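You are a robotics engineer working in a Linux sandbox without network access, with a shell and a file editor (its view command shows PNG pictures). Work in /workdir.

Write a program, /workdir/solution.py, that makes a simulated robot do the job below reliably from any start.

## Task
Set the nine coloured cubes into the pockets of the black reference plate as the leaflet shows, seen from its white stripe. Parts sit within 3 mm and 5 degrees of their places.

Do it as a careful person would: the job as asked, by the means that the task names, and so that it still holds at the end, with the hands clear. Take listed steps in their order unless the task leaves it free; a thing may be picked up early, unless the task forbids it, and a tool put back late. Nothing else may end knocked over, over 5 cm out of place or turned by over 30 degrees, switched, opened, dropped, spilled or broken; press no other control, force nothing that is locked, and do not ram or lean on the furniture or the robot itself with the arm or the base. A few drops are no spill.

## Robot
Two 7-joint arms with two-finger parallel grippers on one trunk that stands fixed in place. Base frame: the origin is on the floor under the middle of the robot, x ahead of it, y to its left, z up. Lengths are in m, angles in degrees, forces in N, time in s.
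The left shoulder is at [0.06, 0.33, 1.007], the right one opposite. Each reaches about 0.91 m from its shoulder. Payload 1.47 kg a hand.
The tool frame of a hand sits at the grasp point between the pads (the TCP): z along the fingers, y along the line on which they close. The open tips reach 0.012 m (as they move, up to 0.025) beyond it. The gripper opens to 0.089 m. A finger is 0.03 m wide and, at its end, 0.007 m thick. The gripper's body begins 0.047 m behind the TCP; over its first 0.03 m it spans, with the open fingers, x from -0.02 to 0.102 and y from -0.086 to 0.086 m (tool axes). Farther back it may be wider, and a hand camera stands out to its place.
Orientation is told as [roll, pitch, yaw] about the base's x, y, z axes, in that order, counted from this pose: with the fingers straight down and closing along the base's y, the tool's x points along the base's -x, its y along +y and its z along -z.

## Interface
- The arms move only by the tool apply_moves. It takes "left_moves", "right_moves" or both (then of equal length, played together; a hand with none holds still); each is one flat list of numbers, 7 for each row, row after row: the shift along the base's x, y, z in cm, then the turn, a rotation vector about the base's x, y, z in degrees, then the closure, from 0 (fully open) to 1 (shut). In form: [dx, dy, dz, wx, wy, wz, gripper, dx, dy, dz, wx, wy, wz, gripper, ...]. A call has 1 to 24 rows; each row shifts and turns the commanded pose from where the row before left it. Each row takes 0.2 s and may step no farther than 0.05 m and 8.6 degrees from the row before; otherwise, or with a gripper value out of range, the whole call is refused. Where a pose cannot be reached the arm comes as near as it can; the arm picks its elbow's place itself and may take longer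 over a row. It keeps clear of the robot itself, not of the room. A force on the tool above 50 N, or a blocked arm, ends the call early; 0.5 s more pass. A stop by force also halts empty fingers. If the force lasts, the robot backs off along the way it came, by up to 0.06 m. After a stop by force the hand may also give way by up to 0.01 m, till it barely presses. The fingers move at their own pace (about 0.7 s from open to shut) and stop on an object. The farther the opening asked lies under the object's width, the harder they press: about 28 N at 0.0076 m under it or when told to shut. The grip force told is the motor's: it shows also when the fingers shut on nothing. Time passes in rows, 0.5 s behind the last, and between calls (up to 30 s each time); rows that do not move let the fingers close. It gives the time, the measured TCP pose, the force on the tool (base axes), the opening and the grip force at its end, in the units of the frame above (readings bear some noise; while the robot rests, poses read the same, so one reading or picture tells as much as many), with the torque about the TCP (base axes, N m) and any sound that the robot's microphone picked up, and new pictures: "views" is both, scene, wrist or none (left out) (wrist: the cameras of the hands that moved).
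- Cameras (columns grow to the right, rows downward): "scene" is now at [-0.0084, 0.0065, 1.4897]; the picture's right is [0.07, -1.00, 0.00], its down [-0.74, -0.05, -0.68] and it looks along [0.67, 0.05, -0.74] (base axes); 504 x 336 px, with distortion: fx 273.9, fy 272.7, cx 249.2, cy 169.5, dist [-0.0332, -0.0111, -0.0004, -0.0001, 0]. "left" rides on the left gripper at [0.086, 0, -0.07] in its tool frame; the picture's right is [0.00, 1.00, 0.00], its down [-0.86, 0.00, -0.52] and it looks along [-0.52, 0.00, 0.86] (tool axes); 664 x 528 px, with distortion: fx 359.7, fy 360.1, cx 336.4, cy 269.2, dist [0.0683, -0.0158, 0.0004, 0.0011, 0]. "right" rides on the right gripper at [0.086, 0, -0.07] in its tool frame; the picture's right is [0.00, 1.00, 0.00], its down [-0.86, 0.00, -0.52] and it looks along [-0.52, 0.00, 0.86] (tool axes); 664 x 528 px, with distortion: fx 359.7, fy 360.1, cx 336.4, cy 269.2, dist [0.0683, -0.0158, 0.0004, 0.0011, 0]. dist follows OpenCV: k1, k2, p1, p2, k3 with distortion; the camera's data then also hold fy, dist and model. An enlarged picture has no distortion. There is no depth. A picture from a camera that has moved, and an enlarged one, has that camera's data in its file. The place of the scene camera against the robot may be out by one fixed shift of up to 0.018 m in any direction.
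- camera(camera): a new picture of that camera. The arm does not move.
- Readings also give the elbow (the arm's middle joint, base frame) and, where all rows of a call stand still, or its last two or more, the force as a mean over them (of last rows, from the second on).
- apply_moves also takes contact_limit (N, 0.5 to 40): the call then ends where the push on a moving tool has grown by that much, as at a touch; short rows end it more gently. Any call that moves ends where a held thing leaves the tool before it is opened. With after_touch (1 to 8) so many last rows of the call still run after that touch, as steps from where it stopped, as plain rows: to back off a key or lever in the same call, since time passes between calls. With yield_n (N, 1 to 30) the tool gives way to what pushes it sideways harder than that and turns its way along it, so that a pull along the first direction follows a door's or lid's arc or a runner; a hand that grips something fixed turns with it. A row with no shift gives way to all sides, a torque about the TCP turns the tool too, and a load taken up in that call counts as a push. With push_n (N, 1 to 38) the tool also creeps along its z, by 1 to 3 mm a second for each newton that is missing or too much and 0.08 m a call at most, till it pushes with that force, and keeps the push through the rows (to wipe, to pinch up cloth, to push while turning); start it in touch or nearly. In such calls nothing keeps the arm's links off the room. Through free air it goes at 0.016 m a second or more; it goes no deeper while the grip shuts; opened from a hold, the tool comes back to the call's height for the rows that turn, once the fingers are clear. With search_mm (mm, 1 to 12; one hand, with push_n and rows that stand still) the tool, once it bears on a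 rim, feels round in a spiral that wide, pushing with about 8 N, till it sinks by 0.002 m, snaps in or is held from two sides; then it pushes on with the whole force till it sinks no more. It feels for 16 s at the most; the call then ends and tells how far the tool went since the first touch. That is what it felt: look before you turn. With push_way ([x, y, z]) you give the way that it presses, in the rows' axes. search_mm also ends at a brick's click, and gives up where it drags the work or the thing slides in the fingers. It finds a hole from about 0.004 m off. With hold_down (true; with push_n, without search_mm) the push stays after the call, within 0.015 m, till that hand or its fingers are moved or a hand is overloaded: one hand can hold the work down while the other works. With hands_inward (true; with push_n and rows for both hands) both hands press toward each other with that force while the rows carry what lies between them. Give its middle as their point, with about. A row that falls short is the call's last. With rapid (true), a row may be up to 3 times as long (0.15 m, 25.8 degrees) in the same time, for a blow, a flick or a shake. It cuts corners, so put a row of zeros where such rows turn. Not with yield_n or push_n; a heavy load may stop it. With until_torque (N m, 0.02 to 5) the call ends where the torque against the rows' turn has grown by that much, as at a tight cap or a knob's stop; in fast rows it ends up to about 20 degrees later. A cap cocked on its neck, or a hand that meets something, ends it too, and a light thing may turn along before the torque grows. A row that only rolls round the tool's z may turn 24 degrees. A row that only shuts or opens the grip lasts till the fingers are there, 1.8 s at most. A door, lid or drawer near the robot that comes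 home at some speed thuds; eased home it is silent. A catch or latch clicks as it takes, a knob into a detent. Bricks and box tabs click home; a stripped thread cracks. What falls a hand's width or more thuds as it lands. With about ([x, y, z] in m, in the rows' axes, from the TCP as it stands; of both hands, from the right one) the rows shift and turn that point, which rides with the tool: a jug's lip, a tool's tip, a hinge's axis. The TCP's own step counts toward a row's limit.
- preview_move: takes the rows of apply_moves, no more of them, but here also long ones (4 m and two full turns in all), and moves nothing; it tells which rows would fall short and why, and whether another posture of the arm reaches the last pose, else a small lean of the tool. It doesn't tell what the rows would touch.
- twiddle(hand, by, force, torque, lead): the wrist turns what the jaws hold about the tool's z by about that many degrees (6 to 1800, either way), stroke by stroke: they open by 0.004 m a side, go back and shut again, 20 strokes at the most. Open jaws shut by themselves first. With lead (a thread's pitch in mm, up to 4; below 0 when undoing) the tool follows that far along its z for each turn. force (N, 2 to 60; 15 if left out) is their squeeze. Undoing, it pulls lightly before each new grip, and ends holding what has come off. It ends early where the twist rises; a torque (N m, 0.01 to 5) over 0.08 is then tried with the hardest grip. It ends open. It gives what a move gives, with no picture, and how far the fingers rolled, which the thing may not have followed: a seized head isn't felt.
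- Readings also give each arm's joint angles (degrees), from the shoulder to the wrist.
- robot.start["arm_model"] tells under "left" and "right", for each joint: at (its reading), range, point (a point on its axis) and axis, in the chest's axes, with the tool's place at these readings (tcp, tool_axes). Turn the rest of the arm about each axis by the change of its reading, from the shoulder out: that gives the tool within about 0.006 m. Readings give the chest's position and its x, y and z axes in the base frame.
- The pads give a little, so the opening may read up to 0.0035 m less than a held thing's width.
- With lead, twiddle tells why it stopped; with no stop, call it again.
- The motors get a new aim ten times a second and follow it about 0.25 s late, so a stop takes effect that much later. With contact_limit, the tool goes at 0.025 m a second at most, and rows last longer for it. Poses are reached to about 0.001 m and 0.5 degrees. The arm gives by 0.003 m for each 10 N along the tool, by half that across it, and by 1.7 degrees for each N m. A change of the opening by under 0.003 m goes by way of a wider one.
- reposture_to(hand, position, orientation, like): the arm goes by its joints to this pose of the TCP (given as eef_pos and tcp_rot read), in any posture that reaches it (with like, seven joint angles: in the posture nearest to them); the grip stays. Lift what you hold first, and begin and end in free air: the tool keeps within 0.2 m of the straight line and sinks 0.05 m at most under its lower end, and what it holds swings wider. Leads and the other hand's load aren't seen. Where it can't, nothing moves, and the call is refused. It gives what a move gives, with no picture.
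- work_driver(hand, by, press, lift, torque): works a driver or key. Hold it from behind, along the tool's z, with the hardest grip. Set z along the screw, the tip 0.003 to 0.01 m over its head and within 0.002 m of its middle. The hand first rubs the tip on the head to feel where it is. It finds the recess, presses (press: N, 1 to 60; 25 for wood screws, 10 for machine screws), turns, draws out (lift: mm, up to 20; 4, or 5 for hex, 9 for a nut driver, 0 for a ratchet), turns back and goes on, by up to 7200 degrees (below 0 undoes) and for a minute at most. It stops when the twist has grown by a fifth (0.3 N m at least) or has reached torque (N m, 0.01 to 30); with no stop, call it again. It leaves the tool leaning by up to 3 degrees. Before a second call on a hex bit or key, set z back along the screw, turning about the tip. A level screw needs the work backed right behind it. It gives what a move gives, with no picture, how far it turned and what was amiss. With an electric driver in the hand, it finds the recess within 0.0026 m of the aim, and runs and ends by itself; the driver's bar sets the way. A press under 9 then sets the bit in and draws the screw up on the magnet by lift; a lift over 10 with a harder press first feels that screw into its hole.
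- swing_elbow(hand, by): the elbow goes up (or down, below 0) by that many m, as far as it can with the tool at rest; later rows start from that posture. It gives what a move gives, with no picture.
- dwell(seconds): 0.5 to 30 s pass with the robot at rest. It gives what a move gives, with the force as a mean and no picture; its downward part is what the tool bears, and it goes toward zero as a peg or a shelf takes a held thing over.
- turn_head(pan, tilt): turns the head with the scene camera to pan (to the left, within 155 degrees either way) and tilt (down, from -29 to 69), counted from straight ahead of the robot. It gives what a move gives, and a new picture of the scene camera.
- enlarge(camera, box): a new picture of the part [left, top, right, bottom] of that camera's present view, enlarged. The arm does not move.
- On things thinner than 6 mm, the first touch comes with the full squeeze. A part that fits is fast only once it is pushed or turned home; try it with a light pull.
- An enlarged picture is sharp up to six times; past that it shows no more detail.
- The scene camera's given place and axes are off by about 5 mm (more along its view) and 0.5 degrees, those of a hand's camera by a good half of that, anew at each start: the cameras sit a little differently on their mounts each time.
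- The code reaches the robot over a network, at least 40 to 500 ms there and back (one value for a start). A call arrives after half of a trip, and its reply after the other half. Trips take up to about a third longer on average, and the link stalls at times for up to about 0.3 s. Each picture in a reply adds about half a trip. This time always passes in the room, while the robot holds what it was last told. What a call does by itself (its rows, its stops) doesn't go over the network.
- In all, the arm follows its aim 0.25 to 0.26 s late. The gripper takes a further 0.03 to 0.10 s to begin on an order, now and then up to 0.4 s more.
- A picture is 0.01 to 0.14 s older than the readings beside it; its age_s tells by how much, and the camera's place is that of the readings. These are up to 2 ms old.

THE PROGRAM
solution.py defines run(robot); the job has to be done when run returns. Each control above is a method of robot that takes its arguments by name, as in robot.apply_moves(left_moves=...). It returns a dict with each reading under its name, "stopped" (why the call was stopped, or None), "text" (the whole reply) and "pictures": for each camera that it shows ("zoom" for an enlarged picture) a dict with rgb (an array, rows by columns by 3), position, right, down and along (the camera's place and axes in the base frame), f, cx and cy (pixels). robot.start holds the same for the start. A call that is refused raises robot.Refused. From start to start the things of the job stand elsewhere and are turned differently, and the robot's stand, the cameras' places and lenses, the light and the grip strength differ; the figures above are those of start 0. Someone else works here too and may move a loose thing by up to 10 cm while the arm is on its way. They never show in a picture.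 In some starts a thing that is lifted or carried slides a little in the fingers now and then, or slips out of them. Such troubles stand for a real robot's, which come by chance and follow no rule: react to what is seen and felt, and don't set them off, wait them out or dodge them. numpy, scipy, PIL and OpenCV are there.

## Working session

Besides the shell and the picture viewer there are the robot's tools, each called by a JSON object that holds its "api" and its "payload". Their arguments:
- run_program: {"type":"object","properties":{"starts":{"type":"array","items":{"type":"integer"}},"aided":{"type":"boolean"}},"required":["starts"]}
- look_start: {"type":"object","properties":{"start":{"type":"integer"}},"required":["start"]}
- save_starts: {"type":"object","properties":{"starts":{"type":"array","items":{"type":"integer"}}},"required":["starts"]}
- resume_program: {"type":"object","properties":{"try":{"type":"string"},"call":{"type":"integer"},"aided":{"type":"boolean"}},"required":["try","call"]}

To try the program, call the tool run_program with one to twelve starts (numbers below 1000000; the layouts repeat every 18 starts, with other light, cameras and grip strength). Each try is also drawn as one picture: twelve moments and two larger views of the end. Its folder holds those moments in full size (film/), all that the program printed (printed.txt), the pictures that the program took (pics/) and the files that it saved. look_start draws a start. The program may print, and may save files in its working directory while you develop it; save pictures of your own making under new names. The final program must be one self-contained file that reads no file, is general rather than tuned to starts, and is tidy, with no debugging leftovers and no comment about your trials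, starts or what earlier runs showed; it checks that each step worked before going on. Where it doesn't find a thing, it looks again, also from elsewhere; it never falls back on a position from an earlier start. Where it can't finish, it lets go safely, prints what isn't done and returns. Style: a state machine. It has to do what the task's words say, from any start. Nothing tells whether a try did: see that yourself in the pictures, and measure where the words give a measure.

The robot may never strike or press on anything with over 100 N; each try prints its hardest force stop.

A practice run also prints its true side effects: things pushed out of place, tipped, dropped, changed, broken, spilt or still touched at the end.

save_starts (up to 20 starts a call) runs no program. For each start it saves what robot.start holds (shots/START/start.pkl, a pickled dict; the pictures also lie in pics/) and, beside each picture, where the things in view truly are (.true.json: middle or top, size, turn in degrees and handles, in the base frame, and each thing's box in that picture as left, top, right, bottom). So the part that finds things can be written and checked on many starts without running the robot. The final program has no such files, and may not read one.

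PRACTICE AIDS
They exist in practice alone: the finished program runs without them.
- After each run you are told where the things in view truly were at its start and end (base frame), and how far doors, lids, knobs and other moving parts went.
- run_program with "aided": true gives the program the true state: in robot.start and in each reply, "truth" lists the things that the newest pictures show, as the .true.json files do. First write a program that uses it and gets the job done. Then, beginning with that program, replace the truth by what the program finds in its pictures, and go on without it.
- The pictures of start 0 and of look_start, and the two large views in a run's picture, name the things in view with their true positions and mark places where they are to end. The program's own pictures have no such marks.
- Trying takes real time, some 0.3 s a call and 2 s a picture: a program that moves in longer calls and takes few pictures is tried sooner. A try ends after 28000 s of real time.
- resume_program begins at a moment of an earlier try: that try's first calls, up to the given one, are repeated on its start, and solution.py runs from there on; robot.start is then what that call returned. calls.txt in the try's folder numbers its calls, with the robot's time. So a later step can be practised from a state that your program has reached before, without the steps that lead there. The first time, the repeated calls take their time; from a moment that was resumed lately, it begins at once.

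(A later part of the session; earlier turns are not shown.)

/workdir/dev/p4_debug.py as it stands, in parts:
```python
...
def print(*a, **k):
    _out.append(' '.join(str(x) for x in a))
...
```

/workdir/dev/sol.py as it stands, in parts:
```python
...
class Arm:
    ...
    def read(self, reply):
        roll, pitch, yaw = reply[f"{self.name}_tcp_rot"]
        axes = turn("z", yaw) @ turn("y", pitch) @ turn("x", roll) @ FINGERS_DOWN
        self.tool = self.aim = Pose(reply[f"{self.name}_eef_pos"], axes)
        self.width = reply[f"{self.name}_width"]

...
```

```bash
cd /workdir && cat > dev/chk.py <<'EOF'
import numpy as np, sys
def check(data):
    for line in data.strip().splitlines():
        s, rest = line.split(':'); v = [float(x) for x in rest.replace(';',' ').replace(',',' ').split()]
        px,py,yaw = v[:3]; c = np.array(v[3:]).reshape(9,4)
        a=np.radians(yaw); R=np.array([[np.cos(a),-np.sin(a)],[np.sin(a),np.cos(a)]])
        e=[];t=[]
        for i in range(9):
            row,col=divmod(i,3)
            seat=np.array([px,py])+R@np.array([(col-1)*0.047,(1-row)*0.047+0.006])
            e.append(np.linalg.norm(c[i,:2]-seat)*1000); t.append(abs((c[i,3]-yaw+45)%90-45))
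        print(s,'worst %.1f mm, %.0f deg, z %.3f..%.3f'%(max(e),max(t),c[:,2].min(),c[:,2].max()))
if __name__=='__main__': check(sys.stdin.read())
EOF
python dev/chk.py <<'EOF'
82: .648 .076 -88; .699 .124 .873 -178; .701 .077 .873 -88; .703 .03 .873 2; .652 .123 .873 2; .655 .075 .873 2; .656 .029 .873 -178; .606 .121 .873 -88; .607 .074 .873 2; .609 .027 .873 -178
83: .612 .105 44; .542 .11 .873 134; .575 .144 .873 -46; .608 .176 .873 134; .575 .076 .873 45; .608 .11 .873 -46; .641 .143 .873 44; .608 .043 .873 -135; .641 .076 .873 -136; .674 .109 .873 44
84: .586 .096 150; .6 .027 .873 -119; .559 .049 .873 61; .519 .073 .873 -120; .624 .068 .873 150; .582 .091 .873 -29; .542 .114 .873 60; .646 .108 .873 -29; .606 .133 .873 -120; .566 .155 .873 150
85: .555 .115 -91; .61 .161 .873 -2; .608 .114 .873 -91; .608 .066 .873 -91; .563 .162 .873 88; .562 .114 .873 179; .56 .067 .873 89; .516 .164 .873 178; .514 .116 .873 -92; .514 .068 .873 -1
86: .522 .291 22; .459 .323 .873 -68; .502 .341 .873 -68; .546 .358 .873 22; .477 .28 .873 -68; .519 .297 .873 -68; .564 .315 .873 22; .494 .235 .873 22; .538 .253 .873 22; .581 .271 .873 -69
87: .627 .232 128; .615 .163 .873 -142; .586 .2 .873 -142; .556 .237 .873 -52; .652 .192 .873 38; .622 .229 .873 -142; .593 .266 .873 -52; .689 .221 .873 38; .659 .259 .873 38; .63 .296 .873 38
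88: .675 .156 -90; .728 .204 .873 -180; .728 .156 .873 -90; .729 .109 .873 91; .681 .203 .873 -89; .682 .156 .873 0; .682 .109 .873 0; .634 .202 .873 -180; .634 .155 .873 0; .635 .108 .873 0
89: .521 .193 -9; .484 .253 .873 -9; .529 .246 .873 -9; .575 .237 .873 -9; .476 .207 .873 81; .522 .199 .873 81; .569 .191 .873 -10; .468 .159 .873 -100; .515 .153 .873 -100; .56 .145 .873 82
90: .584 .27 172; .624 .211 .873 172; .577 .218 .873 -98; .53 .224 .873 172; .63 .257 .873 172; .583 .265 .873 -8; .536 .271 .873 -8; .636 .305 .873 -98; .591 .311 .873 82; .543 .318 .873 -98
91: .532 .326 -118; .601 .343 .873 -28; .579 .302 .873 -28; .557 .26 .873 152; .559 .365 .873 152; .537 .322 .873 -118; .516 .281 .873 62; .517 .387 .873 152; .496 .345 .873 63; .474 .303 .873 -28
92: .581 .202 -73; .619 .263 .873 107; .632 .217 .873 106; .646 .172 .873 107; .574 .249 .873 107; .587 .203 .873 -73; .601 .158 .873 -73; .528 .235 .873 -163; .542 .19 .873 -163; .556 .145 .873 -73
93: .575 .25 -1; .528 .304 .873 179; .576 .303 .873 89; .623 .303 .873 -1; .528 .257 .873 179; .576 .256 .873 89; .623 .256 .873 89; .527 .21 .873 89; .574 .208 .873 -91; .621 .208 .873 -91
EOF
ls runs/019_start82 runs/019_start82/film; for s in 82 91 93 89; do echo == $s; cat runs/019_start$s/printed.txt; done; head -5 runs/019_start91/calls.txt
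```

```text
82 worst 1.6 mm, 0 deg, z 0.873..0.873
83 worst 1.3 mm, 1 deg, z 0.873..0.873
84 worst 1.6 mm, 1 deg, z 0.873..0.873
85 worst 1.7 mm, 1 deg, z 0.873..0.873
86 worst 1.3 mm, 1 deg, z 0.873..0.873
87 worst 1.8 mm, 0 deg, z 0.873..0.873
88 worst 1.4 mm, 1 deg, z 0.873..0.873
89 worst 1.2 mm, 1 deg, z 0.873..0.873
90 worst 1.4 mm, 0 deg, z 0.873..0.873
91 worst 1.2 mm, 1 deg, z 0.873..0.873
92 worst 1.2 mm, 1 deg, z 0.873..0.873
93 worst 1.2 mm, 0 deg, z 0.873..0.873
runs/019_start82:
calls.txt
film
film.png
pics
printed.txt
solution.py

runs/019_start82/film:
00_0s.png
01_23s.png
02_41s.png
03_69s.png
04_90s.png
05_109s.png
06_138s.png
07_163s.png
08_207s.png
09_256s.png
10_307s.png
11_373s.png
== 82
The white cube does not sit right.
All nine cubes sit in their pockets.
== 91
The fingers did not get hold of the pink cube.
All nine cubes sit in their pockets.
== 93
The red cube is not under the hand.
All nine cubes sit in their pockets.
== 89
The purple cube slipped out of the fingers.
The brown cube slipped out of the fingers.
All nine cubes sit in their pockets.
1 2.6 s apply_moves
2 4.9 s reposture_to
3 5.0 s camera
4 8.8 s apply_moves
5 10.5 s reposture_to
```

View /workdir/runs/019_start82/film.png

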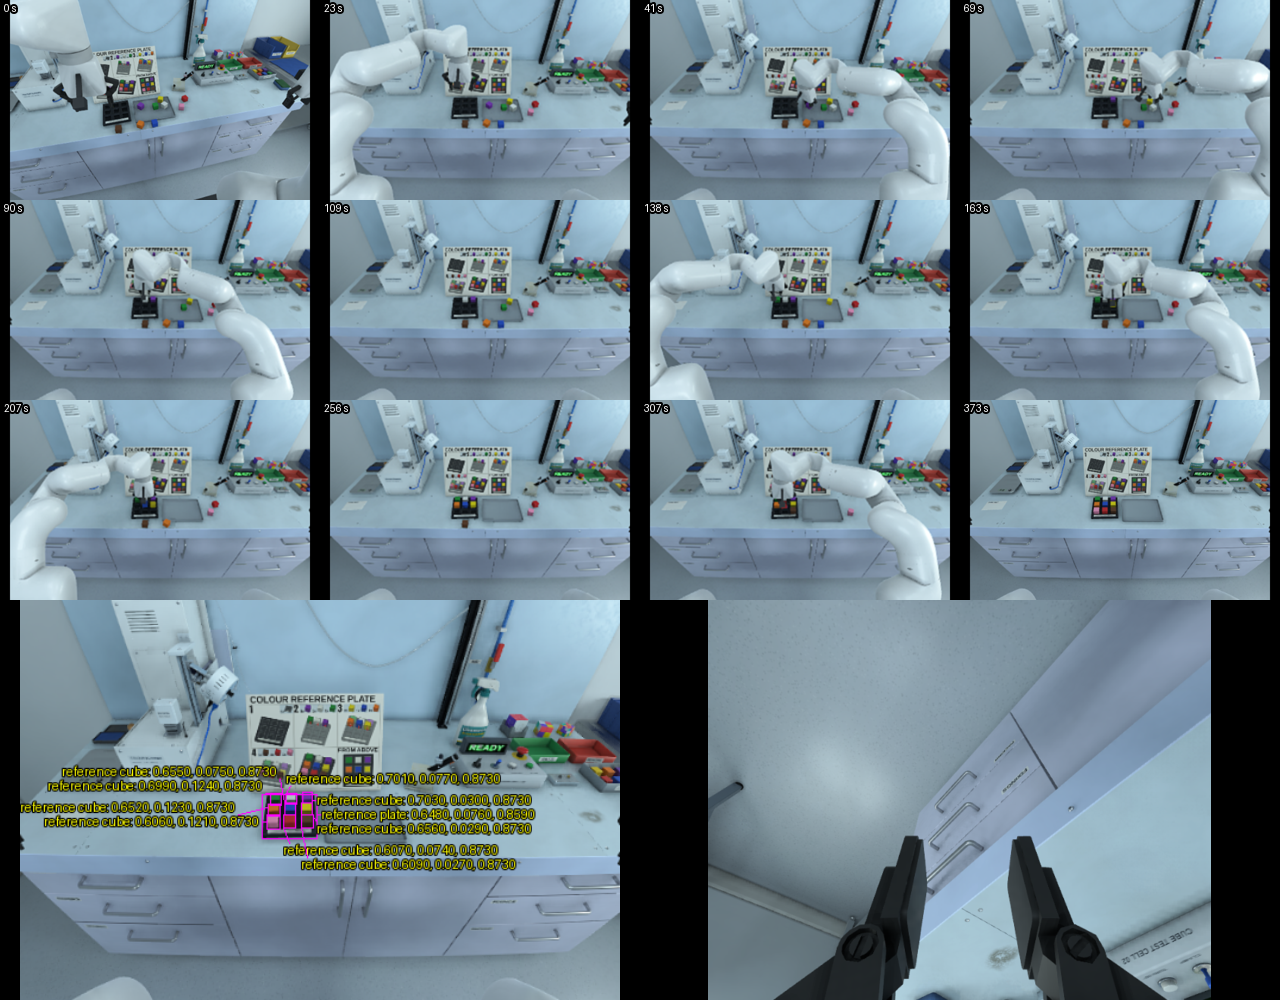

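```bash
cd /workdir; sed -n 40,110p runs/019_start82/calls.txt | tr '\n' ';'; echo; ls runs/019_start82/pics | grep png | tr '\n' ' '; echo; echo; ls runs/019_start91/pics | grep png | tail -50| tr '\n' ' '; echo; sed -n 165,247p runs/019_start91/calls.txt | tr '\n' ';'
```

```text
40 62.3 s enlarge;41 63.9 s preview_move;42 65.2 s apply_moves;43 69.0 s apply_moves;44 69.0 s camera;45 70.7 s apply_moves;46 73.3 s apply_moves;47 74.3 s apply_moves;48 76.1 s apply_moves;49 79.5 s apply_moves;50 79.5 s camera;51 81.4 s apply_moves;52 83.4 s apply_moves;53 83.5 s camera;54 84.7 s apply_moves;55 84.8 s camera;56 87.6 s apply_moves;57 88.6 s apply_moves;58 90.4 s apply_moves;59 90.4 s camera;60 95.5 s apply_moves;61 96.5 s reposture_to;62 96.6 s enlarge;63 96.7 s enlarge;64 98.1 s preview_move;65 99.3 s apply_moves;66 103.5 s apply_moves;67 103.6 s camera;68 108.1 s apply_moves;69 108.9 s reposture_to;70 108.9 s enlarge;71 109.0 s enlarge;72 110.5 s preview_move;73 111.4 s apply_moves;74 116.4 s apply_moves;75 116.5 s camera;76 118.0 s apply_moves;77 120.6 s apply_moves;78 121.6 s apply_moves;79 123.4 s apply_moves;80 126.8 s apply_moves;81 126.8 s camera;82 128.6 s apply_moves;83 130.6 s apply_moves;84 130.7 s camera;85 131.9 s apply_moves;86 132.0 s camera;87 134.9 s apply_moves;88 135.9 s apply_moves;89 137.6 s apply_moves;90 137.7 s camera;91 142.0 s apply_moves;92 143.0 s reposture_to;93 143.1 s enlarge;94 143.2 s enlarge;95 144.6 s preview_move;96 145.6 s apply_moves;97 149.4 s apply_moves;98 149.5 s camera;99 151.1 s apply_moves;100 153.6 s apply_moves;101 154.8 s apply_moves;102 156.6 s apply_moves;103 159.4 s apply_moves;104 159.5 s camera;105 161.2 s apply_moves;106 163.2 s apply_moves;107 163.3 s camera;108 164.6 s apply_moves;109 164.6 s camera;110 165.9 s apply_moves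;
000_left.png 000_right.png 000_scene.png 004_left.png 008_right.png 009_scene.png 010_zoom.png 011_zoom.png 012_zoom.png 013_zoom.png 016_left.png 020_zoom.png 021_zoom.png 026_right.png 033_right.png 037_right.png 039_right.png 044_right.png 048_zoom.png 049_zoom.png 054_right.png 062_right.png 065_right.png 068_right.png 073_right.png 077_zoom.png 078_zoom.png 083_left.png 086_zoom.png 087_zoom.png 093_left.png 100_left.png 104_left.png 106_left.png 111_left.png 114_zoom.png 115_zoom.png 120_right.png 127_right.png 131_right.png 133_right.png 135_right.png 137_right.png 142_right.png 145_zoom.png 146_zoom.png 151_left.png 158_left.png 161_left.png 163_left.png 165_left.png 172_left.png 176_zoom.png 177_zoom.png 181_left.png 188_left.png 191_left.png 193_left.png 196_left.png 198_left.png 202_left.png 206_zoom.png 207_zoom.png 211_left.png 218_left.png 221_left.png 223_left.png 227_left.png 231_zoom.png 232_zoom.png 236_right.png 243_right.png 246_right.png 248_right.png 252_right.png 256_zoom.png 257_zoom.png 261_right.png 268_right.png 271_right.png 275_right.png 278_zoom.png 279_zoom.png 283_left.png 285_left.png 

098_left.png 102_left.png 106_zoom.png 107_zoom.png 112_left.png 119_left.png 122_left.png 125_left.png 129_left.png 133_zoom.png 134_zoom.png 139_left.png 146_left.png 149_left.png 151_left.png 156_left.png 159_zoom.png 160_zoom.png 165_left.png 172_left.png 175_left.png 179_left.png 183_zoom.png 184_zoom.png 188_left.png 195_left.png 198_left.png 203_left.png 206_zoom.png 207_zoom.png 211_left.png 218_left.png 221_left.png 224_left.png 226_left.png 230_left.png 233_zoom.png 234_zoom.png 239_left.png 248_zoom.png 249_zoom.png 252_left.png 260_left.png 263_left.png 265_left.png 270_left.png 274_zoom.png 275_zoom.png 278_left.png 280_left.png 
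165 236.5 s apply_moves;166 239.3 s apply_moves;167 239.3 s camera;168 241.1 s apply_moves;169 243.0 s apply_moves;170 243.1 s camera;171 246.1 s apply_moves;172 247.5 s apply_moves;173 249.3 s apply_moves;174 249.3 s camera;175 252.6 s apply_moves;176 253.5 s reposture_to;177 253.6 s enlarge;178 253.7 s enlarge;179 255.1 s preview_move;180 256.0 s apply_moves;181 260.4 s apply_moves;182 260.5 s camera;183 261.7 s apply_moves;184 264.5 s apply_moves;185 265.5 s apply_moves;186 267.2 s apply_moves;187 271.6 s apply_moves;188 271.8 s camera;189 273.5 s apply_moves;190 275.5 s apply_moves;191 275.6 s camera;192 277.1 s apply_moves;193 277.2 s camera;194 278.7 s apply_moves;195 278.8 s camera;196 281.9 s apply_moves;197 282.8 s apply_moves;198 284.6 s apply_moves;199 284.6 s camera;200 287.8 s apply_moves;201 288.6 s reposture_to;202 288.7 s enlarge;203 288.8 s enlarge;204 290.2 s preview_move;205 291.2 s apply_moves;206 296.0 s apply_moves;207 296.0 s camera;208 297.2 s apply_moves;209 300.0 s apply_moves;210 301.2 s apply_moves;211 302.3 s apply_moves;212 304.1 s apply_moves;213 308.9 s apply_moves;214 309.7 s reposture_to;215 309.8 s enlarge;216 309.9 s enlarge;217 311.3 s preview_move;218 316.5 s apply_moves;219 316.5 s camera;220 317.7 s apply_moves;221 320.5 s apply_moves;222 322.0 s apply_moves;223 323.7 s apply_moves;224 329.1 s apply_moves;225 329.9 s apply_moves;226 329.9 s camera;227 331.7 s apply_moves;228 333.7 s apply_moves;229 333.7 s camera;230 335.3 s apply_moves;231 335.4 s camera;232 337.7 s apply_moves;233 339.9 s apply_moves;234 341.3 s apply_moves;235 343.1 s apply_moves;236 343.1 s camera;237 346.3 s apply_moves;238 347.1 s reposture_to;239 347.2 s enlarge;240 347.3 s enlarge;241 349.7 s apply_moves;242 352.5 s apply_moves;243 352.6 s camera;244 355.6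 s apply_moves;245 355.6 s camera;246 359.1 s apply_moves;247 359.9 s reposture_to;
```

```bash
cd /workdir && python - <<'EOF'
import cv2, numpy as np
def tile(paths, out, cols=3, w=498):
    ims=[]
    for p in paths:
        im=cv2.imread(p); h=int(w*528/664)
        s=min(w/im.shape[1],h/im.shape[0]); im=cv2.resize(im,None,fx=s,fy=s,interpolation=cv2.INTER_AREA)
        c=np.zeros((h,w,3),np.uint8); c[:im.shape[0],:im.shape[1]]=im[:h,:w]
        cv2.putText(c,p.split('_start')[1].replace('/pics/',' '),(5,18),0,0.55,(0,255,255),2); ims.append(c)
    while len(ims)%cols: ims.append(np.zeros_like(ims[0]))
    cv2.imwrite(out,np.vstack([np.hstack(ims[i:i+cols]) for i in range(0,len(ims),cols)]))
tile(['runs/019_start82/pics/'+n for n in ('068_right.png','073_right.png','083_left.png')]+['runs/019_start91/pics/'+n for n in ('234_zoom.png','239_left.png','249_zoom.png','233_zoom.png','252_left.png','248_zoom.png')],'dev/tmp_a.png')
EOF
ls runs/019_start93/pics | grep png | tr '\n' ' '
```

```text
000_left.png 000_right.png 000_scene.png 004_left.png 008_right.png 009_scene.png 010_zoom.png 011_zoom.png 012_zoom.png 013_zoom.png 016_left.png 020_zoom.png 021_zoom.png 026_left.png 034_left.png 038_left.png 040_left.png 045_left.png 049_zoom.png 050_zoom.png 055_left.png 064_left.png 068_left.png 070_left.png 075_left.png 079_zoom.png 080_zoom.png 085_left.png 094_left.png 097_left.png 099_left.png 102_left.png 107_left.png 110_zoom.png 111_zoom.png 116_left.png 123_left.png 127_left.png 129_left.png 135_left.png 138_zoom.png 140_zoom.png 144_left.png 151_left.png 155_left.png 157_left.png 159_left.png 161_left.png 166_left.png 169_zoom.png 170_zoom.png 175_left.png 182_left.png 185_left.png 187_left.png 192_left.png 195_zoom.png 196_zoom.png 201_left.png 207_left.png 211_left.png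 213_left.png 217_left.png 220_zoom.png 221_zoom.png 226_left.png 229_zoom.png 230_zoom.png 234_left.png 240_left.png 243_left.png 248_left.png 251_zoom.png 252_zoom.png 256_right.png 263_right.png 266_right.png 268_right.png 273_right.png 276_zoom.png 277_zoom.png 280_left.png 283_left.png 
```

View /workdir/dev/tmp_a.png

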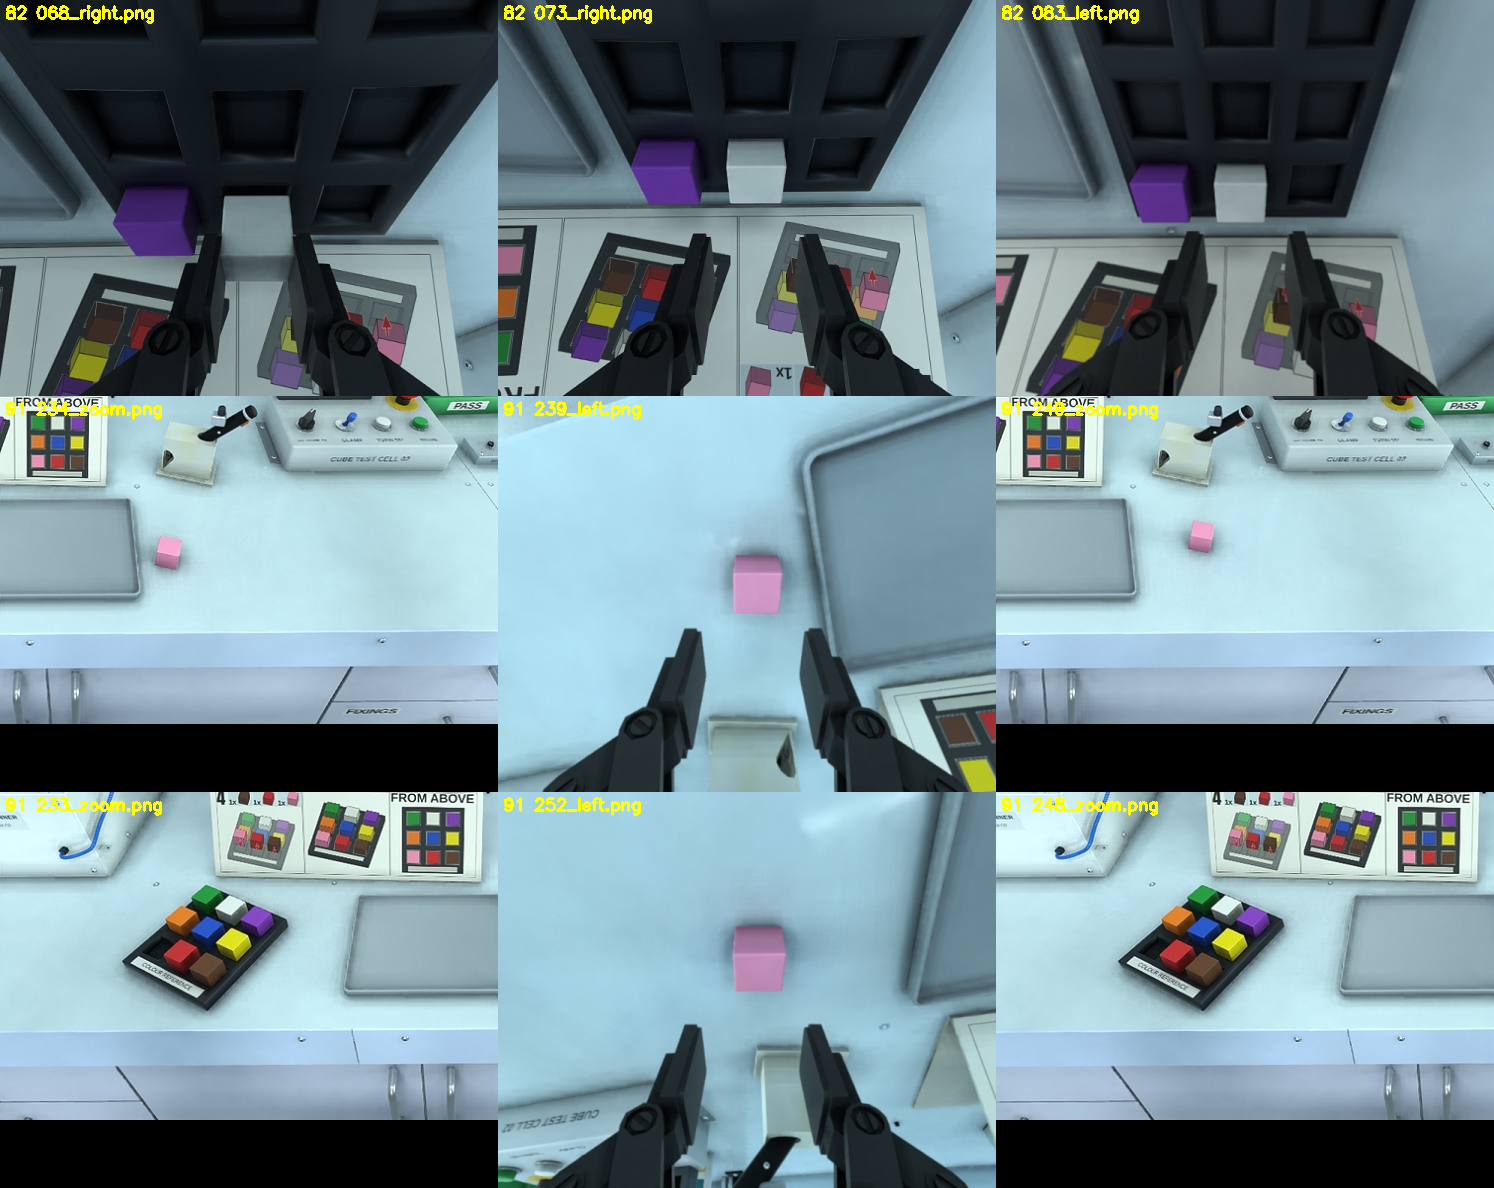

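```bash
cd /workdir && cat > dev/tile.py <<'EOF'
import cv2, numpy as np, sys
def tile(paths, out, cols=3, w=498):
    ims=[]
    for p in paths:
        im=cv2.imread(p); h=int(w*528/664)
        s=min(w/im.shape[1],h/im.shape[0]); im=cv2.resize(im,None,fx=s,fy=s,interpolation=cv2.INTER_AREA)
        c=np.zeros((h,w,3),np.uint8); c[:im.shape[0],:im.shape[1]]=im[:h,:w]
        cv2.putText(c,p.split('_start')[1].replace('/pics/',' '),(5,h-8),0,0.55,(0,255,255),2); ims.append(c)
    while len(ims)%cols: ims.append(np.zeros_like(ims[0]))
    cv2.imwrite(out,np.vstack([np.hstack(ims[i:i+cols]) for i in range(0,len(ims),cols)]))
if __name__=='__main__':
    tile(['runs/%s/pics/%s.png'%(sys.argv[1],n) for n in sys.argv[2:]],'dev/tmp_a.png')
EOF
python dev/tile.py 019_start93 221_zoom 226_left 230_zoom; ls runs/019_start82/pics | head -8; cat runs/019_start82/pics/073_right.json | head -c 900; echo; grep -n "^def \|^class " dev/p1_vision.py | tr '\n' ' '
```

```text
000_left.json
000_left.png
000_right.json
000_right.png
000_scene.json
000_scene.png
004_left.json
004_left.png
{"position": [0.5902, 0.0728, 0.9876], "right": [-0.0252, 0.9997, 0.0037], "down": [0.6255, 0.013, 0.7802], "along": [0.7799, 0.022, -0.6256], "f": 359.7, "cx": 336.4, "cy": 269.2, "fy": 360.1, "dist": [0.0683, -0.0158, 0.0004, 0.0011, 0], "model": "radial", "age_s": 0.034}
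53:def rotation_matrix(vector): 57:def rotation_vector(matrix): 61:def turn(axis, degrees): 65:def wrap(angle, period=360.0): 69:def unit(vectors): 73:def level_distance(a, b): 77:class Pose: 119:def angle_between(a, b): 123:def box_distance(pose, half, points): 128:def box_corners(low, high): 132:def cube_corners(cube): 136:def seat(plate, pocket): 143:def sits_at(cube, place, tolerance): 148:def beyond_plate(plate, points): 153:def beyond_foot(sheet, points): 159:def before_sheet(sheet, points, margin): 165:def fingertip(width): 170:def finger_solids(width): 183:class View: 304:def shares(colours): 308:def colour_distances(balanced): 313:class Map: 333:def bench_map(height, step): 342:def edge_samples(start, end, away, eye, count, rounding=0.0, kind=BORDER): 350:def box_outline(low, high, rounding, eye, spacing, least_facing=0.0): 369:def rectangle_outline(x0, x1, y0, y1, z, eye, spacing, outward=1): 376:def cube_outline(eye): 380:def seated_outline(eye): 385:def held_outline(eye): 395:def behind_seated(points, eye, pockets): 405:def plate_outline(filled, eye): 429:def sheet_outline(eye): 435:class Fit: 445:def edge_offsets(view, evidence, mask, points, across, ridges, reach, fine, gamma): 470:def fit_outline(view, evidence, outline, start, slack, reaches, mask=None, frame=None): 509:def best_of(fits): 521:def fingers_outline(eye): 526:def find_mount(view, tool): 535:def find_sheet(view): 563:def read_pattern(view, sheet): 595:def plate_zones(points): 603:def plate_grid(step): 608:def plate_template(yaw, step): 614:def plate_likeness(view, plate, seated, mask): 637:def find_plate(view, bench, height_slack, sheet, seated, yaws=range(0, 360, 6)): 662:def track_plate(view, plate, seated, loose): 674:def cube_candidates(view, colours, bench, sheet): 694:def fit_cube(view,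 colour, start, slack, reaches, outline=cube_outline): 707:def fit_upright_cube(view, colour, point, bench, height_slack): 723:def fit_tilted_cube(view, colour, centre, bench, plate): 733:def fit_seated_cube(view, colour, place): 739:def edge_maps(view): 750:def fit_held_cube(view, tool, expected): 783:def find_cube(view, colour, points, bench, sheet, plate, height_slack, thorough): 803:def flat_places(view, bench): 
```

View /workdir/dev/tmp_a.png

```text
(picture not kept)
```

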